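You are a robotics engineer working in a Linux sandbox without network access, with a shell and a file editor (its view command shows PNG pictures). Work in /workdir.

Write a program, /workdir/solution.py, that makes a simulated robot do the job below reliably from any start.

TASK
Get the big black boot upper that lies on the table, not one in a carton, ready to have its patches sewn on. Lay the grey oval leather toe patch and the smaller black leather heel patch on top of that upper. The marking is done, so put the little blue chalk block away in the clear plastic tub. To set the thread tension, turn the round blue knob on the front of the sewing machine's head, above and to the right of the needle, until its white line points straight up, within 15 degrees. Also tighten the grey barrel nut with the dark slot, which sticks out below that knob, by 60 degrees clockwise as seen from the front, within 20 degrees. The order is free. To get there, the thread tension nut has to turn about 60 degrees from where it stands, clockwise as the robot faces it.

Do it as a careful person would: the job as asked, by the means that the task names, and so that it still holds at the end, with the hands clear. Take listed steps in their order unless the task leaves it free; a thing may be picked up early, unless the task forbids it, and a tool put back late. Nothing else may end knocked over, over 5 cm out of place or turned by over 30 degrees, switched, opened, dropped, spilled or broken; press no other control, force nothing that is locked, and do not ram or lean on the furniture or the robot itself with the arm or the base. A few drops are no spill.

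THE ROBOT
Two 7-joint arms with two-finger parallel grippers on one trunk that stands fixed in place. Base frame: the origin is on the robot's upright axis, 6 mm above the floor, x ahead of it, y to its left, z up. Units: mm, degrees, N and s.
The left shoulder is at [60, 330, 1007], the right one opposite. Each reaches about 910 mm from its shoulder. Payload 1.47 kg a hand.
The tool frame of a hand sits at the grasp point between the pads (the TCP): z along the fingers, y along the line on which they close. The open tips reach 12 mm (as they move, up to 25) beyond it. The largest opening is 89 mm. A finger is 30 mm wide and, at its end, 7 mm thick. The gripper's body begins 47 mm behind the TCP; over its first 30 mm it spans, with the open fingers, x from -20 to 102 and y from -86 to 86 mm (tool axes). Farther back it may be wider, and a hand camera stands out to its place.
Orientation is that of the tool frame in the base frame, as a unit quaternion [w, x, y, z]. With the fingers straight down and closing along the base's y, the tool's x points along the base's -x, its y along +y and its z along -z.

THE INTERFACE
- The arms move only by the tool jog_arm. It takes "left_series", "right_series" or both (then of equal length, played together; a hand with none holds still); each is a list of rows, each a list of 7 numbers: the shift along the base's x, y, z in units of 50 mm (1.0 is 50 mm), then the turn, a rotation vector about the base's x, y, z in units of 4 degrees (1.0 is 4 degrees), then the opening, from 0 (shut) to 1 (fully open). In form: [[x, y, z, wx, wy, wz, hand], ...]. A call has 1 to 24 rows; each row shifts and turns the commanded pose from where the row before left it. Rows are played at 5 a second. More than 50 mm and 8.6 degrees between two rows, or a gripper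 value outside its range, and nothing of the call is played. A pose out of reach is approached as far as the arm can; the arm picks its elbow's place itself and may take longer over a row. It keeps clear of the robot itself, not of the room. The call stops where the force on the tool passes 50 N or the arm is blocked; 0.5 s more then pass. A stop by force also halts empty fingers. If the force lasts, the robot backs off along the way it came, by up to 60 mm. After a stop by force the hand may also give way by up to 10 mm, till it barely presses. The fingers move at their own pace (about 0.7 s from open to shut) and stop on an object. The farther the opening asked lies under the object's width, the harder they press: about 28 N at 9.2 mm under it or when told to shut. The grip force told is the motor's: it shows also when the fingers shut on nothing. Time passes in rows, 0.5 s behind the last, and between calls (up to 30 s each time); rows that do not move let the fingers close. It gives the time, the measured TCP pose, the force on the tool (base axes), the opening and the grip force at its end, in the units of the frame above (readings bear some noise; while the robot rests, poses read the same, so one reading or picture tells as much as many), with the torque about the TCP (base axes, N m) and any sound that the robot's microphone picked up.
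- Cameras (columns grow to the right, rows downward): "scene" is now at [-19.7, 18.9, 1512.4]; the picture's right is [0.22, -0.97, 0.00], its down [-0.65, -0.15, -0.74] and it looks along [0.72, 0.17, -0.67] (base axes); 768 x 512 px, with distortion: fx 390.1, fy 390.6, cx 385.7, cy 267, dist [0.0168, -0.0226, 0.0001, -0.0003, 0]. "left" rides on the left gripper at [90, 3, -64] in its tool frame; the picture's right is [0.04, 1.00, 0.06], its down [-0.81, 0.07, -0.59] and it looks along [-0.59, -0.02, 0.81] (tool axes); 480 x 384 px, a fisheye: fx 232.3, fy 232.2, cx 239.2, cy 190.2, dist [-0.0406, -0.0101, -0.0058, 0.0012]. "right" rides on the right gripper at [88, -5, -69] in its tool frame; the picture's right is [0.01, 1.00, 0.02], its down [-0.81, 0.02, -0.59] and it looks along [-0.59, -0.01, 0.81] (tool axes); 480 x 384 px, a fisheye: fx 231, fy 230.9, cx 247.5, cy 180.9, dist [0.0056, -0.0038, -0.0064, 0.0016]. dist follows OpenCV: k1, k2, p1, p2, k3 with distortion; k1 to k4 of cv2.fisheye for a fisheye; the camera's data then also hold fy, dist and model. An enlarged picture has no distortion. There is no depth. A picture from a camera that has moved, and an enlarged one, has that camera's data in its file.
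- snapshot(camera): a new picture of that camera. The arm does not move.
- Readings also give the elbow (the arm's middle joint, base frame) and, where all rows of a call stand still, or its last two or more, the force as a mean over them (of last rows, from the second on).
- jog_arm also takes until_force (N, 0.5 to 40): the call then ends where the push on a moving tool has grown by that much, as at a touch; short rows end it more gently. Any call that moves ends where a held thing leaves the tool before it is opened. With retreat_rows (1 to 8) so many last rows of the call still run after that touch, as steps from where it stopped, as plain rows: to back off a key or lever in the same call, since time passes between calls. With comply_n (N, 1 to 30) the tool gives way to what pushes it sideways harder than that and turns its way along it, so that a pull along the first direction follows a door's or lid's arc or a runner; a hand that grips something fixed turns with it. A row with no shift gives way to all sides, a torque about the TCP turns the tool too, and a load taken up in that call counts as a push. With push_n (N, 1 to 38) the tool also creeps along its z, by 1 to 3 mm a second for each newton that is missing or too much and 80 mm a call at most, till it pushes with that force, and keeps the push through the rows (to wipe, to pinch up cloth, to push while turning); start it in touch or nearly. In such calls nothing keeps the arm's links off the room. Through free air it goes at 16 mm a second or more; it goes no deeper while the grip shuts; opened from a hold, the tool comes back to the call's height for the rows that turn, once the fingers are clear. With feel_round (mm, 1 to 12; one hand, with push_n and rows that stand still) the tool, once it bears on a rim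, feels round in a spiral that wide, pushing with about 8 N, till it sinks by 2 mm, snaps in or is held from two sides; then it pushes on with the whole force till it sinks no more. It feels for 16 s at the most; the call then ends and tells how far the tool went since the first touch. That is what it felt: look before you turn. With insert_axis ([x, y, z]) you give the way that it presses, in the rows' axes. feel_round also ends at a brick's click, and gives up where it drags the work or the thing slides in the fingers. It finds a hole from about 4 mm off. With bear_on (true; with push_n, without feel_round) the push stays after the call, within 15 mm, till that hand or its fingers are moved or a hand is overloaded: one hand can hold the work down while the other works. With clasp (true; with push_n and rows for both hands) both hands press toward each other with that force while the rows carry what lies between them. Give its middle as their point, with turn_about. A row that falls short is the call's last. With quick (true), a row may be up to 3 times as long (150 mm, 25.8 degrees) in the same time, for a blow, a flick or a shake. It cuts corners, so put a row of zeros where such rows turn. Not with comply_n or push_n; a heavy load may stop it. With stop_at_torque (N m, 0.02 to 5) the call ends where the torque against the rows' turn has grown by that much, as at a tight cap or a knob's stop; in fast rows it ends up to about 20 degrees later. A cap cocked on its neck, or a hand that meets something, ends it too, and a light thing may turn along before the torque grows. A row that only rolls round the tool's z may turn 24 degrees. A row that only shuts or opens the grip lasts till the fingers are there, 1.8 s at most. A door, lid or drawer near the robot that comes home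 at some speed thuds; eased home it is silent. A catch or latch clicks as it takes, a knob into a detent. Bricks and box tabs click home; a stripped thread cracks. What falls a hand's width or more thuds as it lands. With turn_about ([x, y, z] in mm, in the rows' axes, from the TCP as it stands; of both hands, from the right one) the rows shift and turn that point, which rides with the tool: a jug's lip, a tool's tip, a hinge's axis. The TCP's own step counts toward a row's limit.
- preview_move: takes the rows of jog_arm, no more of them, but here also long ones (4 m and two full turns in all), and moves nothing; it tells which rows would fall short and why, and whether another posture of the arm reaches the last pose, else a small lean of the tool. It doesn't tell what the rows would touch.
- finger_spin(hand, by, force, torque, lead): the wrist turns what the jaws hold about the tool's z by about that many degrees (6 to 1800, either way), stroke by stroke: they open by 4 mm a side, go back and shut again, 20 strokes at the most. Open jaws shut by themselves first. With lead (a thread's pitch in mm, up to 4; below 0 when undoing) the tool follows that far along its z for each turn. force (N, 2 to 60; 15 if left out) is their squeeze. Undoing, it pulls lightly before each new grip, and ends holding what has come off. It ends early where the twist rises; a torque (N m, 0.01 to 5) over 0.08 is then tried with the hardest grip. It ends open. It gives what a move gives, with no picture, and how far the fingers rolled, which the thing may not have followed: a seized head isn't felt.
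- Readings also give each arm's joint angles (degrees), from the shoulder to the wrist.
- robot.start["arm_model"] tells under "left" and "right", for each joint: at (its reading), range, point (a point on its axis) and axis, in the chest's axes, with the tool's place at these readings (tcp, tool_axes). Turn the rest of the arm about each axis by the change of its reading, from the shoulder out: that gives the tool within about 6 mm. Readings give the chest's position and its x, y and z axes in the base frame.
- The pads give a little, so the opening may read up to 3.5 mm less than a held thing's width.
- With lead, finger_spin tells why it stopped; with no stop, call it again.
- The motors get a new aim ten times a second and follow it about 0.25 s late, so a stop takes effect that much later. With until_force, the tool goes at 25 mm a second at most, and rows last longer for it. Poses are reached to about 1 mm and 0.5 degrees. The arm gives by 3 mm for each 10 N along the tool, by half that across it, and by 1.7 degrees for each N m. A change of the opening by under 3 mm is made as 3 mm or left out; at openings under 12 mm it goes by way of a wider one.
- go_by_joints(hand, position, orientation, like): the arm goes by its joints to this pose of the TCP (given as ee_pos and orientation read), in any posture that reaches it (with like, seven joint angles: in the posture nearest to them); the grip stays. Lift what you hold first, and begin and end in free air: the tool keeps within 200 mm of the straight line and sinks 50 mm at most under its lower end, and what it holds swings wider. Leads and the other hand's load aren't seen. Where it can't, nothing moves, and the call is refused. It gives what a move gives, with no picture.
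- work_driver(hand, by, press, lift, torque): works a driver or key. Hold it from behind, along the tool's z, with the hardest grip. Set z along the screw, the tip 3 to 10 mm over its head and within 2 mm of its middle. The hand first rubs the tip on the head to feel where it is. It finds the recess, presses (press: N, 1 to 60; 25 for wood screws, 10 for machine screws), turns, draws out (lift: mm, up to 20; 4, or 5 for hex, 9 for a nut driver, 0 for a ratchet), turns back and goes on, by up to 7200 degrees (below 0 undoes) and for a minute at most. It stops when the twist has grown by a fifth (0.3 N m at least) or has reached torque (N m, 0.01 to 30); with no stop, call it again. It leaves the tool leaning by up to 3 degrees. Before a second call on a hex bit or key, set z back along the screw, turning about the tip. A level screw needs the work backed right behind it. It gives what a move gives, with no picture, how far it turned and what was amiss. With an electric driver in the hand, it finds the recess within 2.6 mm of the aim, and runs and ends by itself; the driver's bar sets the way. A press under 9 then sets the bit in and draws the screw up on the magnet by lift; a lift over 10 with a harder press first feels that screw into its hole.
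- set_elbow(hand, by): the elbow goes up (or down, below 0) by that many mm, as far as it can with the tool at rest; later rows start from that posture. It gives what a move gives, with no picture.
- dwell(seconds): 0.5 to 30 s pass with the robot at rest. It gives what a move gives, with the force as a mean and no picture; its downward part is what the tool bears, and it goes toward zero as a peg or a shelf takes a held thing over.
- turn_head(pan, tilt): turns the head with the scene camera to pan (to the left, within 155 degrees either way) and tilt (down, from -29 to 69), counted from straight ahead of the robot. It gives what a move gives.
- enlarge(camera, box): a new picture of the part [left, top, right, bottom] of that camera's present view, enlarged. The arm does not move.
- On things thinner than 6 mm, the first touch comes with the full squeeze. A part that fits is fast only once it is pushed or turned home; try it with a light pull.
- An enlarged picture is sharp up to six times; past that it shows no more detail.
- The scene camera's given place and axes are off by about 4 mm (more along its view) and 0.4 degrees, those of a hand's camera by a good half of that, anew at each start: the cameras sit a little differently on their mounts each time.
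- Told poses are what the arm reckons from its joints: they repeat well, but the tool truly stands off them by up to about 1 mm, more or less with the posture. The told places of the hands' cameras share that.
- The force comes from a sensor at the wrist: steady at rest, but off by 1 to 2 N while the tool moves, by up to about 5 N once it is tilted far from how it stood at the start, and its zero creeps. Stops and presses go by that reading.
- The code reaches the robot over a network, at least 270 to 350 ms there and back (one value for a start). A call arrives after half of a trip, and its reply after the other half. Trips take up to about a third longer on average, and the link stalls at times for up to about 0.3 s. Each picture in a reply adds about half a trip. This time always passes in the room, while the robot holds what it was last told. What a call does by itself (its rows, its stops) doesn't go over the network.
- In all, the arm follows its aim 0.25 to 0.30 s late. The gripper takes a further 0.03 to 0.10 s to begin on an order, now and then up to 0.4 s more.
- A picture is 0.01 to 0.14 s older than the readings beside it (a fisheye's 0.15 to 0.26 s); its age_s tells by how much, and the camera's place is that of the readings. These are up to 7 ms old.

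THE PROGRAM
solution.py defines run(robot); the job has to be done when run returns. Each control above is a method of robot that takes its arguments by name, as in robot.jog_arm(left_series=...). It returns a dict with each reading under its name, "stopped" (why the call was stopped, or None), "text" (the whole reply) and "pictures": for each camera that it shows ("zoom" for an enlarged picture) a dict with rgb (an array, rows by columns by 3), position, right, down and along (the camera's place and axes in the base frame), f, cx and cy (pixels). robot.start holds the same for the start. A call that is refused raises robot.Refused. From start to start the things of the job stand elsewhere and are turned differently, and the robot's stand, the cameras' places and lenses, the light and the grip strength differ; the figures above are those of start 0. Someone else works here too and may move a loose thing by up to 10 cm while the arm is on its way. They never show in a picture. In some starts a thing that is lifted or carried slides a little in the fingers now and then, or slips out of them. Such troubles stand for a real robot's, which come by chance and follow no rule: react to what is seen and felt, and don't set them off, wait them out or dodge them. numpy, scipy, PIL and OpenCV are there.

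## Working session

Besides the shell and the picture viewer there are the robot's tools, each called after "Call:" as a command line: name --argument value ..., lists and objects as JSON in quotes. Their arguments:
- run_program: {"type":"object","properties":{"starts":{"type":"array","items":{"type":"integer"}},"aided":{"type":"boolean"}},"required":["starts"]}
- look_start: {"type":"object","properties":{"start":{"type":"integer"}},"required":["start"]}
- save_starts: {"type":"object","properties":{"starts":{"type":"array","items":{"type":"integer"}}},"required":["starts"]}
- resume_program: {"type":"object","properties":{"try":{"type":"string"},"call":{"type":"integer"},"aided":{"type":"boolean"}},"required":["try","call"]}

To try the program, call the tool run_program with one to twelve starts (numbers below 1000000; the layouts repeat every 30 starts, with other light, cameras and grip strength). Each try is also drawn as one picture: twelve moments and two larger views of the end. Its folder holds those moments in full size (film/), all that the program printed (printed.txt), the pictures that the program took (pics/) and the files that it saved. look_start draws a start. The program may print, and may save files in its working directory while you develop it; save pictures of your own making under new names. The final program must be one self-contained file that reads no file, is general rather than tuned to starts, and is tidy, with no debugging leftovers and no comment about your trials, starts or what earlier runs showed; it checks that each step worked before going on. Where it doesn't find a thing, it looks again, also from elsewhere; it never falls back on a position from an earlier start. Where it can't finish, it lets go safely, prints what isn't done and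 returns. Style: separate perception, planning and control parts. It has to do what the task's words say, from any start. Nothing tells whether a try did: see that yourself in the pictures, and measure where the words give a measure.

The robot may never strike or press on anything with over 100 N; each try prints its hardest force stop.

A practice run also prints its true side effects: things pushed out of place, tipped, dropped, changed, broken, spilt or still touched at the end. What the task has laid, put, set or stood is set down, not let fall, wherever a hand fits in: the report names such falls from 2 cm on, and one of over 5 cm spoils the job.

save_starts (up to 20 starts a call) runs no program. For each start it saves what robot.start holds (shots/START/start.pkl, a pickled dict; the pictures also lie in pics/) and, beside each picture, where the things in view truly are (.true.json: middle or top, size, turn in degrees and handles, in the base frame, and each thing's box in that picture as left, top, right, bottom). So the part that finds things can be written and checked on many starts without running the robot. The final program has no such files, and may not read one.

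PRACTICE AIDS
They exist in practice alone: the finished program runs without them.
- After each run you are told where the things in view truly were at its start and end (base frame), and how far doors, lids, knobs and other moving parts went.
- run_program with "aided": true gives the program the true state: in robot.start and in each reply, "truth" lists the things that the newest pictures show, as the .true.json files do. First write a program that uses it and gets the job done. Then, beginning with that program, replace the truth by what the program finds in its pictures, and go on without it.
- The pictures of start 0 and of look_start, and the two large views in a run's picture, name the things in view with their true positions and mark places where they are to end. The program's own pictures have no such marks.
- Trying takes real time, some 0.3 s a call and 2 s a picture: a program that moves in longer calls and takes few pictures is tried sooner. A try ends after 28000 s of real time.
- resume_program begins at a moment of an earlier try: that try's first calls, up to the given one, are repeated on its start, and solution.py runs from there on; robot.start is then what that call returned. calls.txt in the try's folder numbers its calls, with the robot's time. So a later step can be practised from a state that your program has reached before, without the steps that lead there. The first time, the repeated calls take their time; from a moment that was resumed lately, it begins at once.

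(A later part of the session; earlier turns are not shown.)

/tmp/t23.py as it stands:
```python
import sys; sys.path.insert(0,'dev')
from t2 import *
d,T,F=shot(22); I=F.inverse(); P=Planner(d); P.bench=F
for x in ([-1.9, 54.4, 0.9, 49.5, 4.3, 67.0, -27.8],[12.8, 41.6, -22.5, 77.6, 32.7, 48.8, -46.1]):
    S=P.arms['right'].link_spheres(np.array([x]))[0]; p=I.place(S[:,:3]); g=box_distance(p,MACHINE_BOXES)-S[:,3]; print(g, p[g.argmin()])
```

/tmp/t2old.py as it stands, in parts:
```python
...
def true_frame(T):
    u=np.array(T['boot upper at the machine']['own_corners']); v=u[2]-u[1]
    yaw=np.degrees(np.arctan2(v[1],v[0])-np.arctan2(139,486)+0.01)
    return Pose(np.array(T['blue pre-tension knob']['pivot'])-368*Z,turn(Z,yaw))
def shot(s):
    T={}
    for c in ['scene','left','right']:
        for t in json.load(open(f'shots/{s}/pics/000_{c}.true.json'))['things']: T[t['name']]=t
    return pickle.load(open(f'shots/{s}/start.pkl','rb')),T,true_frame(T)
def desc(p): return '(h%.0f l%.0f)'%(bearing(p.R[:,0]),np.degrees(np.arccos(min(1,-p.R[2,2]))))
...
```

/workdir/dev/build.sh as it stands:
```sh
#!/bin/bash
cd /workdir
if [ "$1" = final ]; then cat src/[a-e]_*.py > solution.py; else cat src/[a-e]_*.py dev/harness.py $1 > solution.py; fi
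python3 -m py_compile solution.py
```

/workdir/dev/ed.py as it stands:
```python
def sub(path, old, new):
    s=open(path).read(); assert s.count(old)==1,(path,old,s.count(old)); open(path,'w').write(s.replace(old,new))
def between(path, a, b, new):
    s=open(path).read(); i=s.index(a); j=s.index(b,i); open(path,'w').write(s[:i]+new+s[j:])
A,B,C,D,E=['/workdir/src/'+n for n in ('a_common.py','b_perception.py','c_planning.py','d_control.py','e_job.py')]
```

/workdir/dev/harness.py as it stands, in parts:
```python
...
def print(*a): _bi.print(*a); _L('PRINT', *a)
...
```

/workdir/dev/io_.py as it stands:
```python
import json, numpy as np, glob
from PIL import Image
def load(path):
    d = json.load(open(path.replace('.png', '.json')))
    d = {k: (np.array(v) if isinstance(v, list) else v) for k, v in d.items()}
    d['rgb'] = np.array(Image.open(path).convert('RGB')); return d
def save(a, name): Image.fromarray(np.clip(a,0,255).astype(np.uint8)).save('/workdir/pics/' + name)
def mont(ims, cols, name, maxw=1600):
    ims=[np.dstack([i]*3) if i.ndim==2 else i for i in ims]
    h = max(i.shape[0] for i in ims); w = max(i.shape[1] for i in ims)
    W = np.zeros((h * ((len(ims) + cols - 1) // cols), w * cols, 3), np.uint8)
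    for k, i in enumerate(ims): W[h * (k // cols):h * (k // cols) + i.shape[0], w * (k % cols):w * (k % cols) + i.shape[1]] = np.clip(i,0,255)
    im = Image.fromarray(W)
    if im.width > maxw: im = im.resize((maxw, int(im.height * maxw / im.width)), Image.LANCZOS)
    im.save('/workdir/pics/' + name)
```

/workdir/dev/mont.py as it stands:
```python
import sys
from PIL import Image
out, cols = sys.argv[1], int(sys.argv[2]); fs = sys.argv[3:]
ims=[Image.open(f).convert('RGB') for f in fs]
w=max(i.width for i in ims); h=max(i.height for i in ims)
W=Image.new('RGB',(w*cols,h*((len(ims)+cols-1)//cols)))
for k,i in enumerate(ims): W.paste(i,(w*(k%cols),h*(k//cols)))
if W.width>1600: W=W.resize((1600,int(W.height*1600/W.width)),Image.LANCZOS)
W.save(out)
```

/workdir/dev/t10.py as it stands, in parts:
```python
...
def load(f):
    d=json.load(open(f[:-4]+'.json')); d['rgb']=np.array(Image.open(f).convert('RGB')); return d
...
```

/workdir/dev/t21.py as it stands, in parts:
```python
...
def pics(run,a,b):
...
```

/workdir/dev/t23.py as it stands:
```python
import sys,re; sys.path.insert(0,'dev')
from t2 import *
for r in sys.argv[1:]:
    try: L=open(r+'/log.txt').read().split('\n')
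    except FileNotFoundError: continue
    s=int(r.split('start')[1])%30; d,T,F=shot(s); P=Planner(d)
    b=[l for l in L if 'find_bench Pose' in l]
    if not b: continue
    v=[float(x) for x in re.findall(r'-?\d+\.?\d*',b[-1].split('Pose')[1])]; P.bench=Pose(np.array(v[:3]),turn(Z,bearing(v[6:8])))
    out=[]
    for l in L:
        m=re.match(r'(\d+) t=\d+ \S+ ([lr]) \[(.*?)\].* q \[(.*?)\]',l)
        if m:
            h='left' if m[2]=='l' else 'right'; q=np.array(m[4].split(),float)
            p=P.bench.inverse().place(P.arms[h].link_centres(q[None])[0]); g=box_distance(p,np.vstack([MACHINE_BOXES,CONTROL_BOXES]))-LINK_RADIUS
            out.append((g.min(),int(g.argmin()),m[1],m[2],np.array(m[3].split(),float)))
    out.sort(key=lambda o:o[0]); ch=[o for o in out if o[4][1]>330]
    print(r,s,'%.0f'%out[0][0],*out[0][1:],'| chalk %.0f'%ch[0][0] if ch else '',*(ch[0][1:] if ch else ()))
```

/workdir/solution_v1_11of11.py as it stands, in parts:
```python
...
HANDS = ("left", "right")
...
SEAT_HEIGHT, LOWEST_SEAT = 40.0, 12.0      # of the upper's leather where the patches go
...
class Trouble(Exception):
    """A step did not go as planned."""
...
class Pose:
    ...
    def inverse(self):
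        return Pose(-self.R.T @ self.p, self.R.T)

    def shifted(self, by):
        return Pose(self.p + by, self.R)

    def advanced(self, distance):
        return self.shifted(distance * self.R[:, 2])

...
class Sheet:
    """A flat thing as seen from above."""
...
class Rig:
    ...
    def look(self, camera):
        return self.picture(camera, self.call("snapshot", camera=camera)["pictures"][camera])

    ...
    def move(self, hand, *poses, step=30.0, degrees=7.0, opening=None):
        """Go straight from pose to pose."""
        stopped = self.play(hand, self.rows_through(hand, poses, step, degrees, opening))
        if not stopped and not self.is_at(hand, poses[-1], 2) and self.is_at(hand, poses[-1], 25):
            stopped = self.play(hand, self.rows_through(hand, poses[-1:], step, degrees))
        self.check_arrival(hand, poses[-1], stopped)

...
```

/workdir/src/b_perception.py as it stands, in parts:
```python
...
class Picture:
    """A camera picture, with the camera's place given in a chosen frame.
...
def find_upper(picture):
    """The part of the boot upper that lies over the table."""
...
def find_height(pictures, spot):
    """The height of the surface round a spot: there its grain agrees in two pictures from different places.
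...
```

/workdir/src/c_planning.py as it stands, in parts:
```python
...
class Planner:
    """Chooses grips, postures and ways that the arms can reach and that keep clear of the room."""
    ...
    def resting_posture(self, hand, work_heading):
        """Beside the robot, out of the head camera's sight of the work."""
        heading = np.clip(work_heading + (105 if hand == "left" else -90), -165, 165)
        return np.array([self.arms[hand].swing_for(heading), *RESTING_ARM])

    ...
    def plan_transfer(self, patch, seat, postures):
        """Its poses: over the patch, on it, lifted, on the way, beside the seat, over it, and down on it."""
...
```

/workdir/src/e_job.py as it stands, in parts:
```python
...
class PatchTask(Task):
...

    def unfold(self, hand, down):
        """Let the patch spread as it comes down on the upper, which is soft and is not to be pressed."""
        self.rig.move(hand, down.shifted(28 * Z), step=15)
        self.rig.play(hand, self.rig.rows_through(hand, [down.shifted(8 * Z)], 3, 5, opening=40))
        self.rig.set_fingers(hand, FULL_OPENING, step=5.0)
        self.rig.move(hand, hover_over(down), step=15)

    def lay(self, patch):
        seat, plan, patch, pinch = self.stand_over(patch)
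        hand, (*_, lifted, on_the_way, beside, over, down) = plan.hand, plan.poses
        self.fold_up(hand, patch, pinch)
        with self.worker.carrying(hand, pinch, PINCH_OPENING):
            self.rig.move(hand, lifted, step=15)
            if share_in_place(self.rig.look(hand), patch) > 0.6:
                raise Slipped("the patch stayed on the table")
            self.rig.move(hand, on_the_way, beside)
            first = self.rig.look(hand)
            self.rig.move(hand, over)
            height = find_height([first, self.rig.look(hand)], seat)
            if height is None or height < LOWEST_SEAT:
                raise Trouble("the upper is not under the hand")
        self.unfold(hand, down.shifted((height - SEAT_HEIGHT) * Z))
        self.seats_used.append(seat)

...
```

Call:
run_program --starts '[52,82,54,40,42,44,49]' --aided true

```text
start 52: the program ran to its end; ended at 333 s after 166 calls; force stops 0; side effects: none; picture: runs/041_start52/film.png
truly, at the start (base frame, mm): grey toe patch middle [251.0, -677.0, 762.0], its own corners [[199.0, -691.0, 762.0], [252.0, -731.0, 762.0], [294.0, -656.0, 762.0], [258.0, -629.0, 762.0]], 100% lying open; boot upper at the machine middle [634.0, -426.0, 779.0], its own corners [[496.0, -233.0, 706.0], [327.0, -419.0, 720.0], [782.0, -639.0, 765.0], [826.0, -403.0, 761.0]], 93% lying open; black heel patch middle [350.0, -564.0, 762.0], its own corners [[299.0, -577.0, 762.0], [344.0, -616.0, 762.0], [395.0, -546.0, 762.0], [363.0, -517.0, 762.0]], 100% lying open; blue chalk holder middle [771.0, -274.0, 776.0], turned 172.0 degrees; clear tub middle [901.0, -323.0, 801.0], turned -53.0 degrees; blue pre-tension knob middle [471.0, -567.0, 1129.0], turned to -70.0 degrees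 (shut -90.0, open 90.0); thread tension nut middle [503.0, -533.0, 1057.0], turned to 0.0 degrees (shut -90.0, open 90.0); thread take-up middle [540.0, -513.0, 1173.0], slid to -0.0 (shut 0.0, open 45.0)
truly, at the end (base frame, mm): grey toe patch middle [552.0, -371.0, 796.0], its own corners [[509.0, -402.0, 787.0], [571.0, -421.0, 801.0], [585.0, -336.0, 805.0], [545.0, -324.0, 790.0]], 100% lying open; boot upper at the machine middle [634.0, -423.0, 777.0], its own corners [[498.0, -225.0, 707.0], [331.0, -413.0, 711.0], [779.0, -637.0, 762.0], [826.0, -402.0, 761.0]], 92% lying open; black heel patch middle [627.0, -414.0, 804.0], its own corners [[583.0, -438.0, 790.0], [637.0, -464.0, 792.0], [664.0, -385.0, 816.0], [625.0, -366.0, 814.0]], 100% lying open; blue chalk holder middle [917.0, -331.0, 780.0], turned 159.0 degrees; clear tub middle [906.0, -322.0, 801.0], turned -52.0 degrees; blue pre-tension knob middle [471.0, -567.0, 1129.0], turned to -0.7 degrees (shut -90.0, open 90.0); thread tension nut middle [503.0, -533.0, 1057.0], turned to 59.0 degrees (shut -90.0, open 90.0)
truly, parts that move: blue pre-tension knob turns from -90 (shut) to 90 (open) degrees: -70 at the start, -70 to -0.7 on the way, -0.7 at the end; thread tension nut turns from -90 (shut) to 90 (open) degrees: 0 at the start, 0 to 59 on the way, 59 at the end; thread take-up slides from 0 (shut) to 45 (open) mm: -0 at the start, -0 to -0 on the way, -0 at the end; power switch turns from -12 (shut) to 12 (open) degrees: 12 at the start, 12 to 12 on the way, 12 at the end; back-tack key slides from 0 (shut) to 2 (open) mm: -0 at the start, -0 to -0 on the way, -0 at the end; counter reset key slides from 0 (shut) to 2 (open) mm: -0 at the start, -0 to -0 on the way, -0 at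 the end; handwheel turns from 0 (shut) to 360 (open) degrees: 0 at the start, 0 to 0 on the way, 0 at the end; stitch length dial turns from -60 (shut) to 60 (open) degrees: 0 at the start, 0 to 0 on the way, 0 at the end

start 82: the program ran to its end; ended at 311 s after 165 calls; force stops 0; side effects: none; picture: runs/041_start82/film.png
truly, at the start (base frame, mm): grey toe patch middle [251.0, -677.0, 762.0], its own corners [[199.0, -691.0, 762.0], [252.0, -731.0, 762.0], [294.0, -656.0, 762.0], [258.0, -629.0, 762.0]], 100% lying open; boot upper at the machine middle [634.0, -426.0, 779.0], its own corners [[496.0, -233.0, 706.0], [327.0, -419.0, 720.0], [782.0, -639.0, 765.0], [826.0, -403.0, 761.0]], 93% lying open; black heel patch middle [350.0, -564.0, 762.0], its own corners [[299.0, -577.0, 762.0], [344.0, -616.0, 762.0], [395.0, -546.0, 762.0], [363.0, -517.0, 762.0]], 100% lying open; blue chalk holder middle [771.0, -274.0, 776.0], turned 172.0 degrees; clear tub middle [901.0, -323.0, 801.0], turned -53.0 degrees; blue pre-tension knob middle [471.0, -567.0, 1129.0], turned to -70.0 degrees (shut -90.0, open 90.0); thread tension nut middle [503.0, -533.0, 1057.0], turned to 0.0 degrees (shut -90.0, open 90.0); thread take-up middle [540.0, -513.0, 1173.0], slid to -0.0 (shut 0.0, open 45.0); half-stitch key middle [532.0, -537.0, 1033.0], slid to -0.0 (shut 0.0, open 2.0); large stitch key middle [531.0, -537.0, 1013.0], slid to -0.0 (shut 0.0, open 2.0)
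truly, at the end (base frame, mm): grey toe patch middle [540.0, -365.0, 790.0], its own corners [[496.0, -395.0, 786.0], [559.0, -415.0, 796.0], [574.0, -331.0, 795.0], [533.0, -318.0, 782.0]], 100% lying open; boot upper at the machine middle [633.0, -424.0, 777.0], its own corners [[497.0, -226.0, 707.0], [330.0, -415.0, 712.0], [780.0, -638.0, 762.0], [826.0, -402.0, 761.0]], 92% lying open; black heel patch middle [630.0, -399.0, 808.0], its own corners [[585.0, -423.0, 796.0], [637.0, -451.0, 798.0], [669.0, -372.0, 817.0], [631.0, -352.0, 815.0]], 100% lying open; blue chalk holder middle [911.0, -323.0, 780.0], turned 160.0 degrees; clear tub middle [902.0, -322.0, 801.0], turned -52.0 degrees; blue pre-tension knob middle [471.0, -567.0, 1129.0], turned to -0.8 degrees (shut -90.0, open 90.0); thread tension nut middle [503.0, -533.0, 1057.0], turned to 58.1 degrees (shut -90.0, open 90.0)
truly, parts that move: blue pre-tension knob turns from -90 (shut) to 90 (open) degrees: -70 at the start, -70 to -0.8 on the way, -0.8 at the end; thread tension nut turns from -90 (shut) to 90 (open) degrees: 0 at the start, 0 to 58.1 on the way, 58.1 at the end; thread take-up slides from 0 (shut) to 45 (open) mm: -0 at the start, -0 to -0 on the way, -0 at the end; half-stitch key slides from 0 (shut) to 2 (open) mm: -0 at the start, -0 to -0 on the way, -0 at the end; large stitch key slides from 0 (shut) to 2 (open) mm: -0 at the start, -0 to -0 on the way, -0 at the end; counter reset key slides from 0 (shut) to 2 (open) mm: -0 at the start, -0 to -0 on the way, -0 at the end; back-tack key slides from 0 (shut) to 2 (open) mm: -0 at the start, -0 to -0 on the way, -0 at the end; power switch turns from -12 (shut) to 12 (open) degrees: 12 at the start, 12 to 12 on the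 way, 12 at the end

start 54: the program ran to its end; ended at 320 s after 170 calls; force stops 0; side effects: none; picture: runs/041_start54/film.png
truly, at the start (base frame, mm): grey toe patch middle [560.0, -293.0, 759.0], its own corners [[535.0, -341.0, 759.0], [601.0, -329.0, 759.0], [574.0, -247.0, 759.0], [530.0, -256.0, 759.0]], 100% lying open; boot upper at the machine middle [635.0, 158.0, 776.0], its own corners [[399.0, 188.0, 704.0], [422.0, -62.0, 717.0], [892.0, 123.0, 763.0], [748.0, 315.0, 759.0]], 93% lying open; black heel patch middle [544.0, -144.0, 759.0], its own corners [[519.0, -190.0, 759.0], [578.0, -184.0, 759.0], [562.0, -99.0, 759.0], [518.0, -103.0, 759.0]], 100% lying open; blue chalk holder middle [640.0, 534.0, 772.0], turned 58.0 degrees; clear tub middle [551.0, 418.0, 796.0], turned 174.0 degrees; blue pre-tension knob middle [628.0, -57.0, 1126.0], turned to -70.0 degrees (shut -90.0, open 90.0); thread tension nut middle [624.0, -11.0, 1055.0], turned to 0.0 degrees (shut -90.0, open 90.0); counter reset key middle [656.0, -276.0, 1118.0], slid to -0.0 (shut 0.0, open 2.0); large stitch key middle [647.0, 7.0, 1011.0], slid to -0.0 (shut 0.0, open 2.0); back-tack key middle [660.0, -312.0, 1118.0], slid to -0.0 (shut 0.0, open 2.0)
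truly, at the end (base frame, mm): grey toe patch middle [530.0, 125.0, 788.0], its own corners [[527.0, 71.0, 784.0], [581.0, 109.0, 793.0], [523.0, 172.0, 791.0], [488.0, 147.0, 780.0]], 100% lying open; boot upper at the machine middle [633.0, 159.0, 774.0], its own corners [[395.0, 192.0, 705.0], [421.0, -58.0, 709.0], [889.0, 122.0, 760.0], [747.0, 316.0, 759.0]], 93% lying open; black heel patch middle [622.0, 174.0, 805.0], its own corners [[605.0, 126.0, 793.0], [662.0, 143.0, 794.0], [632.0, 221.0, 814.0], [590.0, 210.0, 809.0]], 100% lying open; blue chalk holder middle [551.0, 417.0, 776.0], turned 10.0 degrees; clear tub middle [551.0, 418.0, 796.0], turned 174.0 degrees; blue pre-tension knob middle [628.0, -57.0, 1126.0], turned to -0.7 degrees (shut -90.0, open 90.0); thread tension nut middle [624.0, -11.0, 1055.0], turned to 59.9 degrees (shut -90.0, open 90.0)
truly, parts that move: blue pre-tension knob turns from -90 (shut) to 90 (open) degrees: -70 at the start, -70 to -0.6 on the way, -0.7 at the end; thread tension nut turns from -90 (shut) to 90 (open) degrees: 0 at the start, 0 to 59.9 on the way, 59.9 at the end; counter reset key slides from 0 (shut) to 2 (open) mm: -0 at the start, -0 to -0 on the way, -0 at the end; large stitch key slides from 0 (shut) to 2 (open) mm: -0 at the start, -0 to -0 on the way, -0 at the end; back-tack key slides from 0 (shut) to 2 (open) mm: -0 at the start, -0 to -0 on the way, -0 at the end; roller foot turns from 0 (shut) to 360 (open) degrees: -0 at the start, -0 to -0 on the way, -0 at the end; presser bar slides from 0 (shut) to 12 (open) mm: -0 at the start, -0 to -0 on the way, -0 at the end; needle bar slides from 0 (shut) to 28 (open) mm: -0 at the start, -0 to -0 on the way, -0 at the end

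start 40: the program ran to its end; ended at 630 s after 285 calls; force stops 0; side effects: none; picture: runs/041_start40/film.png
truly, at the start (base frame, mm): grey toe patch middle [484.0, -438.0, 753.0], its own corners [[457.0, -485.0, 753.0], [523.0, -476.0, 753.0], [500.0, -393.0, 753.0], [456.0, -399.0, 753.0]], 100% lying open; boot upper at the machine middle [581.0, 9.0, 770.0], its own corners [[347.0, 51.0, 698.0], [357.0, -200.0, 712.0], [836.0, -39.0, 757.0], [702.0, 160.0, 753.0]], 93% lying open; black heel patch middle [476.0, -288.0, 753.0], its own corners [[448.0, -333.0, 753.0], [508.0, -330.0, 753.0], [495.0, -244.0, 753.0], [452.0, -246.0, 753.0]], 100% lying open; blue chalk holder middle [652.0, 299.0, 767.0], turned -136.0 degrees; clear tub middle [863.0, 373.0, 792.0], turned -1.0 degrees; blue pre-tension knob middle [563.0, -205.0, 1120.0], turned to -70.0 degrees (shut -90.0, open 90.0); thread tension nut middle [562.0, -159.0, 1049.0], turned to 0.0 degrees (shut -90.0, open 90.0); thread take-up middle [575.0, -119.0, 1164.0], slid to -0.0 (shut 0.0, open 45.0); half-stitch key middle [586.0, -142.0, 1025.0], slid to -0.0 (shut 0.0, open 2.0); foot lifter lever middle [681.0, -40.0, 1062.0], turned to 0.0 degrees (shut 0.0, open 60.0); large stitch key middle [586.0, -142.0, 1005.0], slid to -0.0 (shut 0.0, open 2.0); presser bar middle [615.0, -86.0, 979.0], slid to -0.0 (shut 0.0, open 12.0); roller foot middle [610.0, -81.0, 949.0], turned to -0.0 degrees (shut 0.0, open 360.0); hook cover middle [624.0, -133.0, 917.0], turned to -0.0 degrees (shut 0.0, open 120.0); counter reset key middle [581.0, -426.0, 1112.0], slid to -0.0 (shut 0.0, open 2.0); boot buckle middle [513.0, 42.0, 804.0], turned -53.0 degrees
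truly, at the end (base frame, mm): grey toe patch middle [496.0, -25.0, 786.0], its own corners [[479.0, -76.0, 780.0], [542.0, -54.0, 781.0], [503.0, 22.0, 792.0], [461.0, 7.0, 785.0]], 100% lying open; boot upper at the machine middle [578.0, 12.0, 769.0], its own corners [[344.0, 59.0, 697.0], [354.0, -192.0, 702.0], [831.0, -40.0, 755.0], [701.0, 161.0, 753.0]], 92% lying open; black heel patch middle [565.0, 17.0, 797.0], its own corners [[551.0, -32.0, 784.0], [607.0, -12.0, 785.0], [572.0, 64.0, 809.0], [531.0, 50.0, 805.0]], 100% lying open; blue chalk holder middle [881.0, 377.0, 771.0], turned -178.0 degrees; clear tub middle [866.0, 374.0, 792.0], turned -2.0 degrees; blue pre-tension knob middle [563.0, -205.0, 1120.0], turned to -0.8 degrees (shut -90.0, open 90.0); thread tension nut middle [562.0, -159.0, 1049.0], turned to 59.7 degrees (shut -90.0, open 90.0)
truly, parts that move: blue pre-tension knob turns from -90 (shut) to 90 (open) degrees: -70 at the start, -70 to -0.8 on the way, -0.8 at the end; thread tension nut turns from -90 (shut) to 90 (open) degrees: 0 at the start, 0 to 59.7 on the way, 59.7 at the end; thread take-up slides from 0 (shut) to 45 (open) mm: -0 at the start, -0 to -0 on the way, -0 at the end; half-stitch key slides from 0 (shut) to 2 (open) mm: -0 at the start, -0 to -0 on the way, -0 at the end; foot lifter lever turns from 0 (shut) to 60 (open) degrees: 0 at the start, 0 to 0 on the way, 0 at the end; large stitch key slides from 0 (shut) to 2 (open) mm: -0 at the start, -0 to -0 on the way, -0 at the end; presser bar slides from 0 (shut) to 12 (open) mm: -0 at the start, -0 to -0 on the way, -0 at the end; roller foot turns from 0 (shut) to 360 (open) degrees: -0 at the start, -0 to -0 on the way, -0 at the end
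Trouble in laying both patches on the upper: the upper is not under the hand.
Trouble in laying both patches on the upper: the upper is not under the hand.

start 42: the program ran to its end; ended at 355 s after 185 calls; force stops 0; side effects: none; picture: runs/041_start42/film.png
truly, at the start (base frame, mm): grey toe patch middle [532.0, -378.0, 766.0], its own corners [[498.0, -420.0, 766.0], [565.0, -421.0, 766.0], [555.0, -336.0, 766.0], [511.0, -335.0, 766.0]], 100% lying open; boot upper at the machine middle [700.0, 48.0, 783.0], its own corners [[476.0, 126.0, 710.0], [445.0, -123.0, 724.0], [944.0, -41.0, 769.0], [843.0, 178.0, 765.0]], 93% lying open; black heel patch middle [548.0, -229.0, 766.0], its own corners [[514.0, -269.0, 766.0], [573.0, -275.0, 766.0], [575.0, -188.0, 766.0], [531.0, -184.0, 766.0]], 100% lying open; blue chalk holder middle [792.0, 265.0, 779.0], turned 154.0 degrees; clear tub middle [691.0, 377.0, 803.0], turned -126.0 degrees; blue pre-tension knob middle [648.0, -161.0, 1133.0], turned to -70.0 degrees (shut -90.0, open 90.0); thread tension nut middle [654.0, -115.0, 1061.0], turned to 0.0 degrees (shut -90.0, open 90.0); counter reset key middle [630.0, -382.0, 1125.0], slid to -0.0 (shut 0.0, open 2.0); large stitch key middle [680.0, -102.0, 1017.0], slid to -0.0 (shut 0.0, open 2.0); back-tack key middle [626.0, -417.0, 1125.0], slid to -0.0 (shut 0.0, open 2.0); power switch middle [619.0, -456.0, 1127.0], turned to 12.0 degrees (shut -12.0, open 12.0); stitch length dial middle [640.0, -415.0, 1025.0], turned to 0.0 degrees (shut -60.0, open 60.0); presser bar middle [718.0, -52.0, 991.0], slid to -0.0 (shut 0.0, open 12.0)
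truly, at the end (base frame, mm): grey toe patch middle [597.0, 23.0, 795.0], its own corners [[582.0, -29.0, 791.0], [644.0, -4.0, 798.0], [601.0, 71.0, 801.0], [560.0, 54.0, 791.0]], 100% lying open; boot upper at the machine middle [697.0, 50.0, 781.0], its own corners [[473.0, 133.0, 709.0], [445.0, -117.0, 715.0], [940.0, -40.0, 766.0], [842.0, 179.0, 765.0]], 92% lying open; black heel patch middle [688.0, 38.0, 805.0], its own corners [[647.0, 6.0, 797.0], [704.0, -8.0, 787.0], [722.0, 72.0, 815.0], [680.0, 84.0, 820.0]], 100% lying open; blue chalk holder middle [687.0, 378.0, 783.0], turned -179.0 degrees; clear tub middle [691.0, 377.0, 803.0], turned -126.0 degrees; blue pre-tension knob middle [648.0, -161.0, 1133.0], turned to -0.6 degrees (shut -90.0, open 90.0); thread tension nut middle [654.0, -115.0, 1061.0], turned to 59.6 degrees (shut -90.0, open 90.0)
truly, parts that move: blue pre-tension knob turns from -90 (shut) to 90 (open) degrees: -70 at the start, -70 to -0.6 on the way, -0.6 at the end; thread tension nut turns from -90 (shut) to 90 (open) degrees: 0 at the start, 0 to 59.6 on the way, 59.6 at the end; counter reset key slides from 0 (shut) to 2 (open) mm: -0 at the start, -0 to -0 on the way, -0 at the end; large stitch key slides from 0 (shut) to 2 (open) mm: -0 at the start, -0 to -0 on the way, -0 at the end; back-tack key slides from 0 (shut) to 2 (open) mm: -0 at the start, -0 to -0 on the way, -0 at the end; power switch turns from -12 (shut) to 12 (open) degrees: 12 at the start, 12 to 12 on the way, 12 at the end; stitch length dial turns from -60 (shut) to 60 (open) degrees: 0 at the start, 0 to 0 on the way, 0 at the end; presser bar slides from 0 (shut) to 12 (open) mm: -0 at the start, -0 to -0 on the way, -0 at the end

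start 44: the program ran to its end; ended at 379 s after 197 calls; force stops 0; side effects: none; picture: runs/041_start44/film.png
truly, at the start (base frame, mm): grey toe patch middle [519.0, -251.0, 760.0], its own corners [[493.0, -299.0, 760.0], [559.0, -288.0, 760.0], [533.0, -206.0, 760.0], [489.0, -213.0, 760.0]], 100% lying open; boot upper at the machine middle [602.0, 199.0, 777.0], its own corners [[367.0, 233.0, 704.0], [385.0, -18.0, 718.0], [858.0, 158.0, 763.0], [718.0, 354.0, 759.0]], 93% lying open; black heel patch middle [506.0, -102.0, 760.0], its own corners [[480.0, -148.0, 760.0], [539.0, -143.0, 760.0], [524.0, -57.0, 760.0], [480.0, -61.0, 760.0]], 100% lying open; blue chalk holder middle [553.0, 409.0, 773.0], turned -93.0 degrees; clear tub middle [789.0, 515.0, 797.0], turned 12.0 degrees; blue pre-tension knob middle [591.0, -16.0, 1127.0], turned to -70.0 degrees (shut -90.0, open 90.0); thread tension nut middle [588.0, 30.0, 1055.0], turned to 0.0 degrees (shut -90.0, open 90.0); thread take-up middle [600.0, 71.0, 1171.0], slid to -0.0 (shut 0.0, open 45.0); counter reset key middle [615.0, -236.0, 1119.0], slid to -0.0 (shut 0.0, open 2.0); half-stitch key middle [611.0, 48.0, 1031.0], slid to -0.0 (shut 0.0, open 2.0); large stitch key middle [612.0, 48.0, 1011.0], slid to -0.0 (shut 0.0, open 2.0); back-tack key middle [618.0, -272.0, 1119.0], slid to -0.0 (shut 0.0, open 2.0); presser bar middle [639.0, 105.0, 985.0], slid to -0.0 (shut 0.0, open 12.0); foot lifter lever middle [704.0, 153.0, 1068.0], turned to 0.0 degrees (shut 0.0, open 60.0); power switch middle [619.0, -311.0, 1121.0], turned to 12.0 degrees (shut -12.0, open 12.0); roller foot middle [633.0, 110.0, 955.0], turned to -0.0 degrees (shut 0.0, open 360.0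)
truly, at the end (base frame, mm): grey toe patch middle [502.0, 161.0, 789.0], its own corners [[496.0, 107.0, 784.0], [552.0, 141.0, 792.0], [499.0, 208.0, 794.0], [461.0, 186.0, 784.0]], 100% lying open; boot upper at the machine middle [598.0, 201.0, 774.0], its own corners [[363.0, 239.0, 703.0], [383.0, -12.0, 708.0], [854.0, 159.0, 760.0], [716.0, 355.0, 759.0]], 92% lying open; black heel patch middle [586.0, 211.0, 804.0], its own corners [[553.0, 172.0, 795.0], [612.0, 168.0, 790.0], [611.0, 252.0, 813.0], [568.0, 255.0, 812.0]], 100% lying open; blue chalk holder middle [804.0, 518.0, 777.0], turned -171.0 degrees; clear tub middle [790.0, 516.0, 797.0], turned 12.0 degrees; blue pre-tension knob middle [591.0, -16.0, 1127.0], turned to -0.8 degrees (shut -90.0, open 90.0); thread tension nut middle [588.0, 30.0, 1055.0], turned to 59.6 degrees (shut -90.0, open 90.0)
truly, parts that move: blue pre-tension knob turns from -90 (shut) to 90 (open) degrees: -70 at the start, -70 to -0.8 on the way, -0.8 at the end; thread tension nut turns from -90 (shut) to 90 (open) degrees: 0 at the start, 0 to 59.6 on the way, 59.6 at the end; thread take-up slides from 0 (shut) to 45 (open) mm: -0 at the start, -0 to -0 on the way, -0 at the end; counter reset key slides from 0 (shut) to 2 (open) mm: -0 at the start, -0 to -0 on the way, -0 at the end; half-stitch key slides from 0 (shut) to 2 (open) mm: -0 at the start, -0 to -0 on the way, -0 at the end; large stitch key slides from 0 (shut) to 2 (open) mm: -0 at the start, -0 to -0 on the way, -0 at the end; back-tack key slides from 0 (shut) to 2 (open) mm: -0 at the start, -0 to -0 on the way, -0 at the end; presser bar slides from 0 (shut) to 12 (open) mm: -0 at the start, -0 to -0 on the way, -0 at the end
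Trouble in putting the chalk into the tub: the chalk is no longer where it was.

start 49: the program ran to its end; ended at 357 s after 187 calls; force stops 0; side effects: none; picture: runs/041_start49/film.png
truly, at the start (base frame, mm): grey toe patch middle [516.0, -283.0, 754.0], its own corners [[486.0, -329.0, 754.0], [553.0, -323.0, 754.0], [534.0, -239.0, 754.0], [489.0, -243.0, 754.0]], 100% lying open; boot upper at the machine middle [635.0, 159.0, 771.0], its own corners [[403.0, 212.0, 699.0], [401.0, -40.0, 713.0], [887.0, 98.0, 758.0], [763.0, 304.0, 754.0]], 93% lying open; black heel patch middle [515.0, -133.0, 754.0], its own corners [[485.0, -177.0, 754.0], [545.0, -176.0, 754.0], [536.0, -90.0, 754.0], [493.0, -90.0, 754.0]], 100% lying open; blue chalk holder middle [836.0, 371.0, 768.0], turned -34.0 degrees; clear tub middle [793.0, 532.0, 791.0], turned 68.0 degrees; blue pre-tension knob middle [606.0, -55.0, 1121.0], turned to -70.0 degrees (shut -90.0, open 90.0); thread tension nut middle [607.0, -8.0, 1050.0], turned to 0.0 degrees (shut -90.0, open 90.0); counter reset key middle [613.0, -276.0, 1113.0], slid to -0.0 (shut 0.0, open 2.0); back-tack key middle [613.0, -312.0, 1113.0], slid to -0.0 (shut 0.0, open 2.0); power switch middle [611.0, -351.0, 1116.0], turned to 12.0 degrees (shut -12.0, open 12.0); stitch length dial middle [627.0, -308.0, 1013.0], turned to 0.0 degrees (shut -60.0, open 60.0); large stitch key middle [632.0, 7.0, 1006.0], slid to -0.0 (shut 0.0, open 2.0); handwheel middle [686.0, -411.0, 1128.0], turned to 0.0 degrees (shut 0.0, open 360.0); presser bar middle [664.0, 62.0, 980.0], slid to -0.0 (shut 0.0, open 12.0); speed dial middle [628.0, -338.0, 928.0], turned to 0.0 degrees (shut -60.0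, open 60.0)
truly, at the end (base frame, mm): grey toe patch middle [527.0, 132.0, 783.0], its own corners [[516.0, 80.0, 778.0], [575.0, 109.0, 786.0], [528.0, 180.0, 788.0], [489.0, 161.0, 777.0]], 100% lying open; boot upper at the machine middle [628.0, 164.0, 768.0], its own corners [[399.0, 222.0, 694.0], [397.0, -29.0, 699.0], [879.0, 99.0, 754.0], [758.0, 307.0, 754.0]], 92% lying open; black heel patch middle [615.0, 163.0, 796.0], its own corners [[580.0, 125.0, 786.0], [639.0, 119.0, 779.0], [642.0, 201.0, 807.0], [599.0, 207.0, 808.0]], 100% lying open; blue chalk holder middle [812.0, 536.0, 771.0], turned 15.0 degrees; clear tub middle [796.0, 532.0, 791.0], turned 67.0 degrees; blue pre-tension knob middle [606.0, -55.0, 1121.0], turned to -0.7 degrees (shut -90.0, open 90.0); thread tension nut middle [607.0, -8.0, 1050.0], turned to 59.7 degrees (shut -90.0, open 90.0); brown pull tab middle [538.0, -723.0, 754.0], its own corners [[475.0, -710.0, 754.0], [475.0, -737.0, 754.0], [600.0, -736.0, 754.0], [600.0, -709.0, 754.0]], 100% lying open
truly, parts that move: blue pre-tension knob turns from -90 (shut) to 90 (open) degrees: -70 at the start, -70 to -0.7 on the way, -0.7 at the end; thread tension nut turns from -90 (shut) to 90 (open) degrees: 0 at the start, 0 to 59.7 on the way, 59.7 at the end; counter reset key slides from 0 (shut) to 2 (open) mm: -0 at the start, -0 to -0 on the way, -0 at the end; back-tack key slides from 0 (shut) to 2 (open) mm: -0 at the start, -0 to -0 on the way, -0 at the end; power switch turns from -12 (shut) to 12 (open) degrees: 12 at the start, 12 to 12 on the way, 12 at the end; stitch length dial turns from -60 (shut) to 60 (open) degrees: 0 at the start, 0 to 0 on the way, 0 at the end; large stitch key slides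 from 0 (shut) to 2 (open) mm: -0 at the start, -0 to -0 on the way, -0 at the end; handwheel turns from 0 (shut) to 360 (open) degrees: 0 at the start, 0 to 0 on the way, 0 at the end
```

```bash
cd /workdir && grep -c leant runs/041*/log.txt; python3 dev/t23.py runs/041_*; grep -h "find_height" runs/041*/log.txt | tr '\n' ' '; echo; grep -n -E "find_height|plan_patch|plan_transfer|PRINT" -B0 runs/041_start40/log.txt | cut -c1-330; grep -B8 "find_height None" runs/041_start40/log.txt | cut -c1-200
```

```text
runs/041_start40/log.txt:0
runs/041_start42/log.txt:0
runs/041_start44/log.txt:0
runs/041_start49/log.txt:0
runs/041_start52/log.txt:0
runs/041_start54/log.txt:0
runs/041_start82/log.txt:0
runs/041_start40 10 13 11 134 r [  2. 231. 104.] | chalk 88 13 155 l [-176.  367.  335.]
runs/041_start42 12 28 11 126 r [ -3. 229.  82.] | chalk 210 12 79 l [ 85. 441.  39.]
runs/041_start44 14 32 11 138 r [ -4. 233. 100.] | chalk 138 13 13 l [ 65. 409. 565.]
runs/041_start49 19 27 11 127 r [ -4. 231.  82.] | chalk 165 13 13 l [ 35. 458. 579.]
runs/041_start52 22 35 8 86 r [147. 471.  65.] | chalk 35 8 86 r [147. 471.  65.]
runs/041_start54 24 28 11 111 l [-100.  -76.   70.] | chalk 129 13 13 l [-124.  374.  286.]
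runs/041_start82 22 19 8 87 r [151. 468.  62.] | chalk 19 8 87 r [151. 468.  62.]
  > find_height 52.00 (0.2s)    > find_height None (0.3s)    > find_height None (0.2s)    > find_height 39.00 (0.3s)    > find_height 51.00 (0.2s)    > find_height 29.00 (0.2s)    > find_height 49.00 (0.2s)    > find_height 28.00 (0.3s)    > find_height 51.00 (0.2s)    > find_height 27.00 (0.2s)    > find_height 50.00 (0.2s)    > find_height 29.00 (0.2s)    > find_height 49.00 (0.2s)    > find_height 29.00 (0.2s)    > find_height 52.00 (0.2s)    > find_height 27.00 (0.2s)  
197:  > plan_transfer Plan(right q[   6.   -3.    0.  135.    0.   48. -153.] Pose([-98.7 -78.8 135. ] z[ 0.  0. -1.] x[-0.91  0.42  0.  ]) .. Pose([  1.9 230.   63.4] z[ 0.34 -0.04 -0.94] x[-0.93  0.11 -0.34])) (5.5s) 
198:  > plan_patch [[ 10.3 229. ], Plan(right q[   6.   -3.    0.  135.    0.   48. -153.] Pose([-98.7 -78.8 135. ] z[ 0.  0. -1.] x[-0.91  0.42  0.  ]) .. Pose([  1.9 230.   63.4] z[ 0.34 -0.04 -0.94] x[-0.93  0.11 -0.34]))] (5.5s) 
--
236:  > find_height 52.00 (0.2s) 
--
276:  > plan_transfer Plan(right q[-20. -19.   0. 157.  21.  26. -46.] Pose([-158.9 -234.6  135. ] z[ 0.34  0.03 -0.94] x[0.94 0.08 0.34]) .. Pose([-89.  185.9  63.4] z[ 0.33  0.08 -0.94] x[0.92 0.21 0.34])) (16.3s) 
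277:  > plan_patch [[-80.7 187.8], Plan(right q[-20. -19.   0. 157.  21.  26. -46.] Pose([-158.9 -234.6  135. ] z[ 0.34  0.03 -0.94] x[0.94 0.08 0.34]) .. Pose([-89.  185.9  63.4] z[ 0.33  0.08 -0.94] x[0.92 0.21 0.34]))] (16.3s) 
--
315:  > find_height None (0.3s) 
--
327:PRINT Trouble in laying both patches on the upper: the upper is not under the hand.
--
360:  > plan_transfer Plan(right q[-23. -16.   0. 153.  27.  32. -67.] Pose([-156.9 -243.9  135. ] z[ 0.32  0.11 -0.94] x[0.89 0.3  0.34]) .. Pose([-89.  186.   63.4] z[ 0.33  0.08 -0.94] x[0.92 0.21 0.34])) (16.8s) 
361:  > plan_patch [[-80.7 188. ], Plan(right q[-23. -16.   0. 153.  27.  32. -67.] Pose([-156.9 -243.9  135. ] z[ 0.32  0.11 -0.94] x[0.89 0.3  0.34]) .. Pose([-89.  186.   63.4] z[ 0.33  0.08 -0.94] x[0.92 0.21 0.34]))] (16.8s) 
--
398:  > find_height None (0.2s) 
--
410:PRINT Trouble in laying both patches on the upper: the upper is not under the hand.
--
442:  > plan_transfer Plan(right q[-27. -12.   0. 148.  29.  38. -83.] Pose([-154.3 -253.8  135. ] z[ 0.29  0.18 -0.94] x[0.8  0.49 0.34]) .. Pose([-84.3 185.5  64.5] z[ 0.15  0.09 -0.98] x[0.83 0.54 0.17])) (17.9s) 
443:  > plan_patch [[-80.7 187.9], Plan(right q[-27. -12.   0. 148.  29.  38. -83.] Pose([-154.3 -253.8  135. ] z[ 0.29  0.18 -0.94] x[0.8  0.49 0.34]) .. Pose([-84.3 185.5  64.5] z[ 0.15  0.09 -0.98] x[0.83 0.54 0.17]))] (17.9s) 
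--
480:  > find_height 39.00 (0.3s) 
  > share_in_place 0.32 (0.1s) 
172 t=357 jog r [-114.1  155.9  134.9] F [0.1, -0.1, -0.2] w 12.9 q [-15  -3  51 141 -12  23  31]  
     TRUE grey toe patch [-98.4 161.1 106.5] {'lies_open': 0.3} [[-129, 147, 93], [-63, 152, 96], [-81, 181, 90], [-121, 162, 87]]
173 snapshot {'camera': 'right'}
174 t=359 jog r [-88.9 185.8 134.5] F [-0.2, -0.2, -0.2] w 12.9 q [-17   8  55 132 -30  28  45]  
     TRUE grey toe patch [-73.7 190.7 106.5] {'lies_open': 0.32} [[-104, 176, 93], [-38, 183, 95], [-56, 212, 90], [-97, 192, 87]]
175 snapshot {'camera': 'right'}
     TRUE grey toe patch [-73.7 190.7 106.5] {'lies_open': 0.31} [[-104, 176, 93], [-38, 183, 96], [-56, 211, 90], [-97, 192, 87]]
  > find_height None (0.3s) 
--
  > share_in_place 0.30 (0.1s) 
215 t=466 jog r [-113.3  156.5  135.3] F [0.0, -0.1, 0.1] w 12.9 q [-16  -3  53 140 -12  23  30]  
     TRUE grey toe patch [-97.5 160.  107.5] {'lies_open': 0.36} [[-136, 144, 98], [-71, 146, 86], [-71, 182, 100], [-112, 168, 88]]
216 snapshot {'camera': 'right'}
217 t=468 jog r [-89.7 186.2 134.8] F [-0.4, 0.1, 0.3] w 12.9 q [-19   9  57 132 -31  28  46]  
     TRUE grey toe patch [-73.8 189.7 107.5] {'lies_open': 0.35} [[-113, 175, 97], [-48, 176, 85], [-48, 211, 100], [-88, 198, 88]]
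218 snapshot {'camera': 'right'}
     TRUE grey toe patch [-73.8 189.7 106.5] {'lies_open': 0.35} [[-113, 174, 97], [-48, 176, 85], [-48, 211, 100], [-88, 198, 88]]
  > find_height None (0.2s) 
```

```bash
cd /workdir && grep -E "plan_transfer" runs/030_start70/log.txt | cut -c1-250; ls runs/041_start40/pics | grep -E "^(17[2-6]|21[5-9]).*png"; python3 dev/mont.py /tmp/m.png 2 runs/041_start40/pics/17[35]_right.png runs/041_start40/pics/21[68]_right.png; cat > /tmp/t24.py <<'EOF'
import sys; sys.path.insert(0,'dev'); sys.path.insert(0,'/tmp')
exec('from %s import *'%sys.argv[1])
D=pickle.load(open('runs/009_start0/data.pkl','rb')); upper=find_upper(Picture(D['scene'],true_frame(D['truth'])))
for s in map(int,sys.argv[2:]):
    d,T,F=shot(s); I=F.inverse(); P=Planner(d); P.bench=F; P.upper=upper
    rest={h:P.resting_posture(h,d['head pan, tilt'][0]) for h in HANDS}
    try:
        p=P.plan_transfer(Sheet(None,np.array([-104.,-230]),84,5000),np.array([-80.7,187.8]),rest); print(s,p.hand,p.posture,desc(p.poses[0]),desc(p.poses[-1]))
        if len(sys.argv)==3: pickle.dump((p.hand,p.posture,[(x.p,x.R) for x in p.poses]),open('/tmp/plan_%s.pkl'%sys.argv[1],'wb'))
    except Trouble as e: print(s,e)
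EOF
python3 /tmp/t24.py t2old 10; python3 /tmp/t24.py t2 10
```

```text
  > plan_transfer Plan(right q[   6.   -3.    0.  134.    0.   49. -153.] Pose([-97.2 -81.1 135. ] z[ 0.  0. -1.] x[-0.92  0.4   0.  ]) .. Pose([ -5.  234.5  63.4] z[ 0.34 -0.03 -0.94] x[-0.94  0.09 -0.34])) (5.3s) 
  > plan_transfer Plan(right q[-20. -19.   0. 156.  21.  27. -46.] Pose([-154.2 -237.4  135. ] z[ 0.34  0.04 -0.94] x[0.93 0.1  0.34]) .. Pose([-90.3 188.6  64.5] z[ 0.17  0.04 -0.98] x[0.95 0.24 0.17])) (9.8s) 
172_right.png
173_right.png
175_zoom.png
10 right [ -15.   -2.    0.  133.   -0.   49. -168.] (h150 l0) (h-165 l10)
10 right [ -15.   -2.    0.  133.   -0.   49. -168.] (h150 l0) (h-165 l10)Traceback (most recent call last):
  File "/workdir/dev/mont.py", line 4, in <module>
    ims=[Image.open(f).convert('RGB') for f in fs]
         ~~~~~~~~~~^^^
    fp = builtins.open(filename, "rb")
FileNotFoundError: [Errno 2] No such file or directory: 'runs/041_start40/pics/21[68]_right.png'
```

View /tmp/m.png

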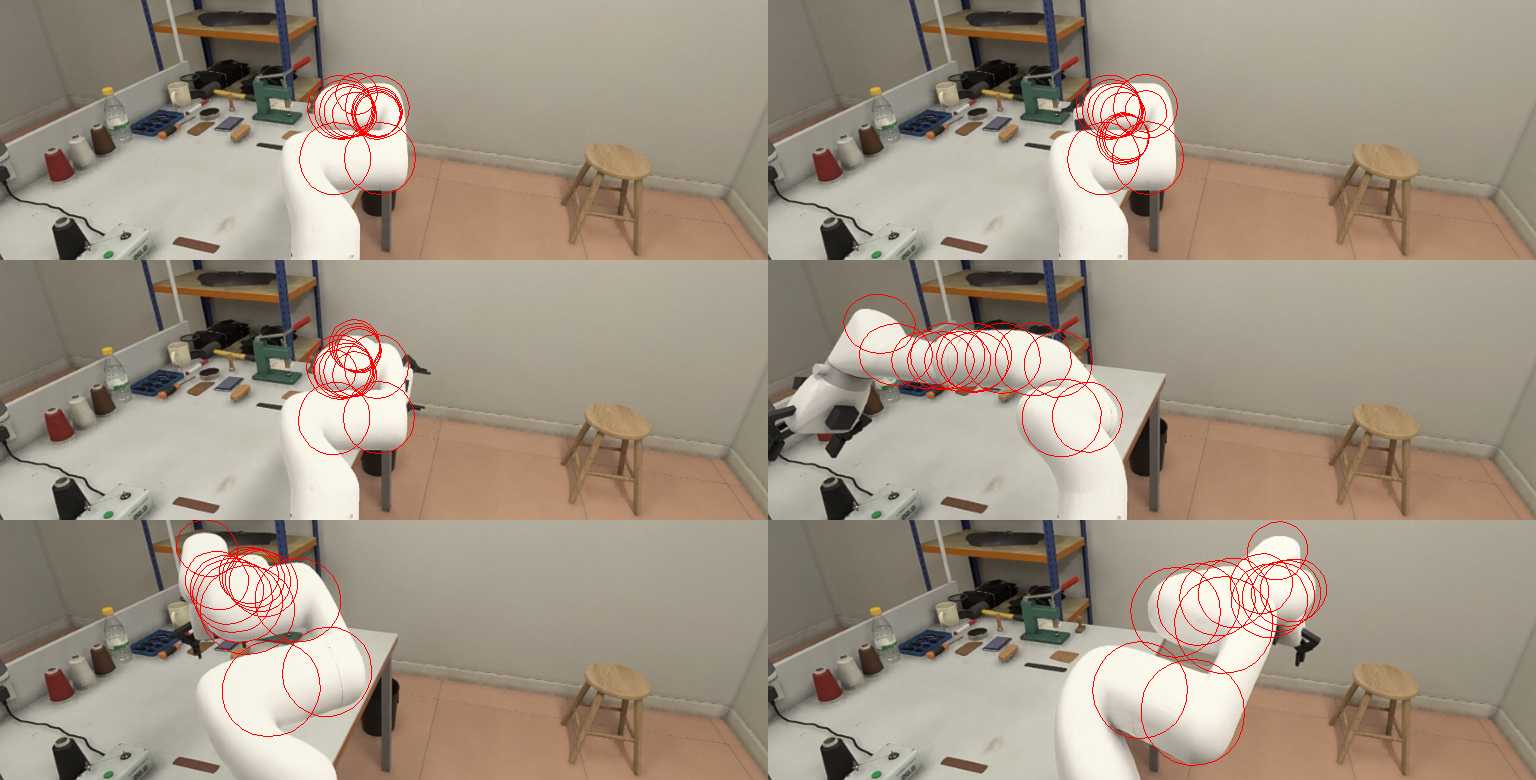

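```bash
cd /workdir && cat > dev/t26.py <<'EOF'
import sys; sys.path.insert(0,'dev')
from t21 import *
def pairs(run):
    prev=None
    for n,p,tp,_ in pics(run,0,999):
        if tp is not None and prev is not None and prev[2] is not None and abs(tp.p[2]-135)<8 and np.linalg.norm(tp.p-prev[2].p-(25,30,0))<6: yield prev[0],n,prev[1],p,tp
        prev=(n,p,tp)
if __name__=='__main__':
    for a,b,p,q,tp in pairs(sys.argv[1]):
        seat=tp.advanced(25).p[:2]; print(a,b,tp.p,desc(tp),find_height([p,q],seat))
EOF
python3 dev/t26.py runs/041_start40
```

```text
162 164 [ -1. 229. 134.] (h173 l20) 51.0
209 211 [-90. 186. 134.] (h13 l20) None
257 259 [-91. 187. 134.] (h13 l20) None
304 306 [-86. 185. 134.] (h33 l10) 39.0
```

```bash
cd /workdir && python3 dev/mont.py /tmp/m.png 3 runs/041_start40/pics/{209,257,304,211,259,306}_right.png
```

```text
(no output)
```

View /tmp/m.png

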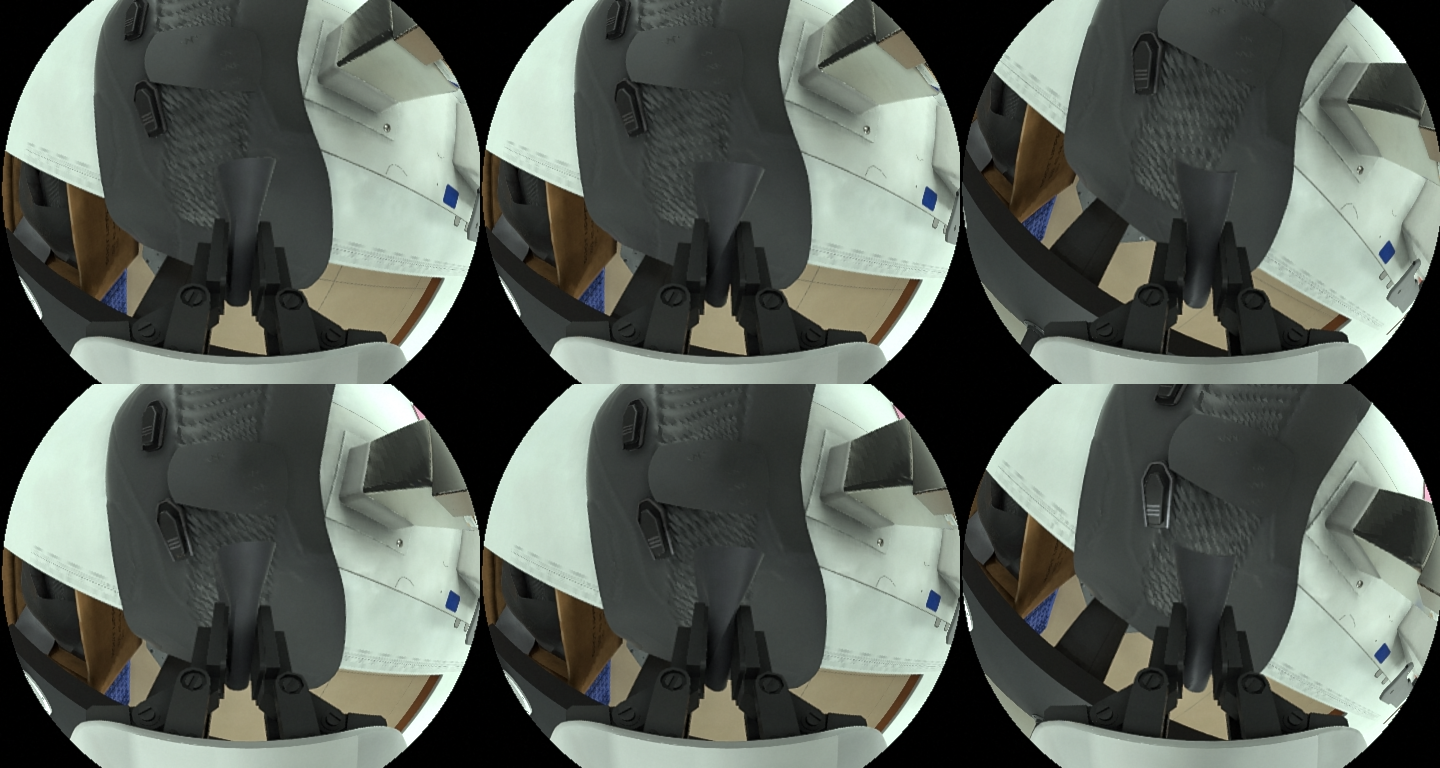

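```bash
cd /workdir && python3 - <<'EOF'
import sys; sys.path.insert(0,'dev')
from ed import *
sub(E,'''            first = self.rig.look(hand)
            self.rig.move(hand, over)
            height = find_height([first, self.rig.look(hand)], seat)
            if height is None or height < LOWEST_SEAT:
                raise Trouble("the upper is not under the hand")
''','''            height = self.sight_seat(hand, seat, beside, over)
''')
sub(E,'''    def unfold(self, hand, down):''','''    def sight_seat(self, hand, seat, beside, over):
        """Go from beside the seat to over it and give its height. If the patch hides it, look from both sides."""
        first = self.rig.look(hand)
        self.rig.move(hand, over)
        height = find_height([first, self.rig.look(hand)], seat)
        if height is None:
            self.rig.move(hand, beside.shifted(2 * (over.p - beside.p) * Y))
            height = find_height([first, self.rig.look(hand)], seat)
            self.rig.move(hand, over)
        if height is None or height < LOWEST_SEAT:
            raise Trouble("the upper is not under the hand")
        return height

    def unfold(self, hand, down):''')
EOF
dev/build.sh
```

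```text
(no output)
```

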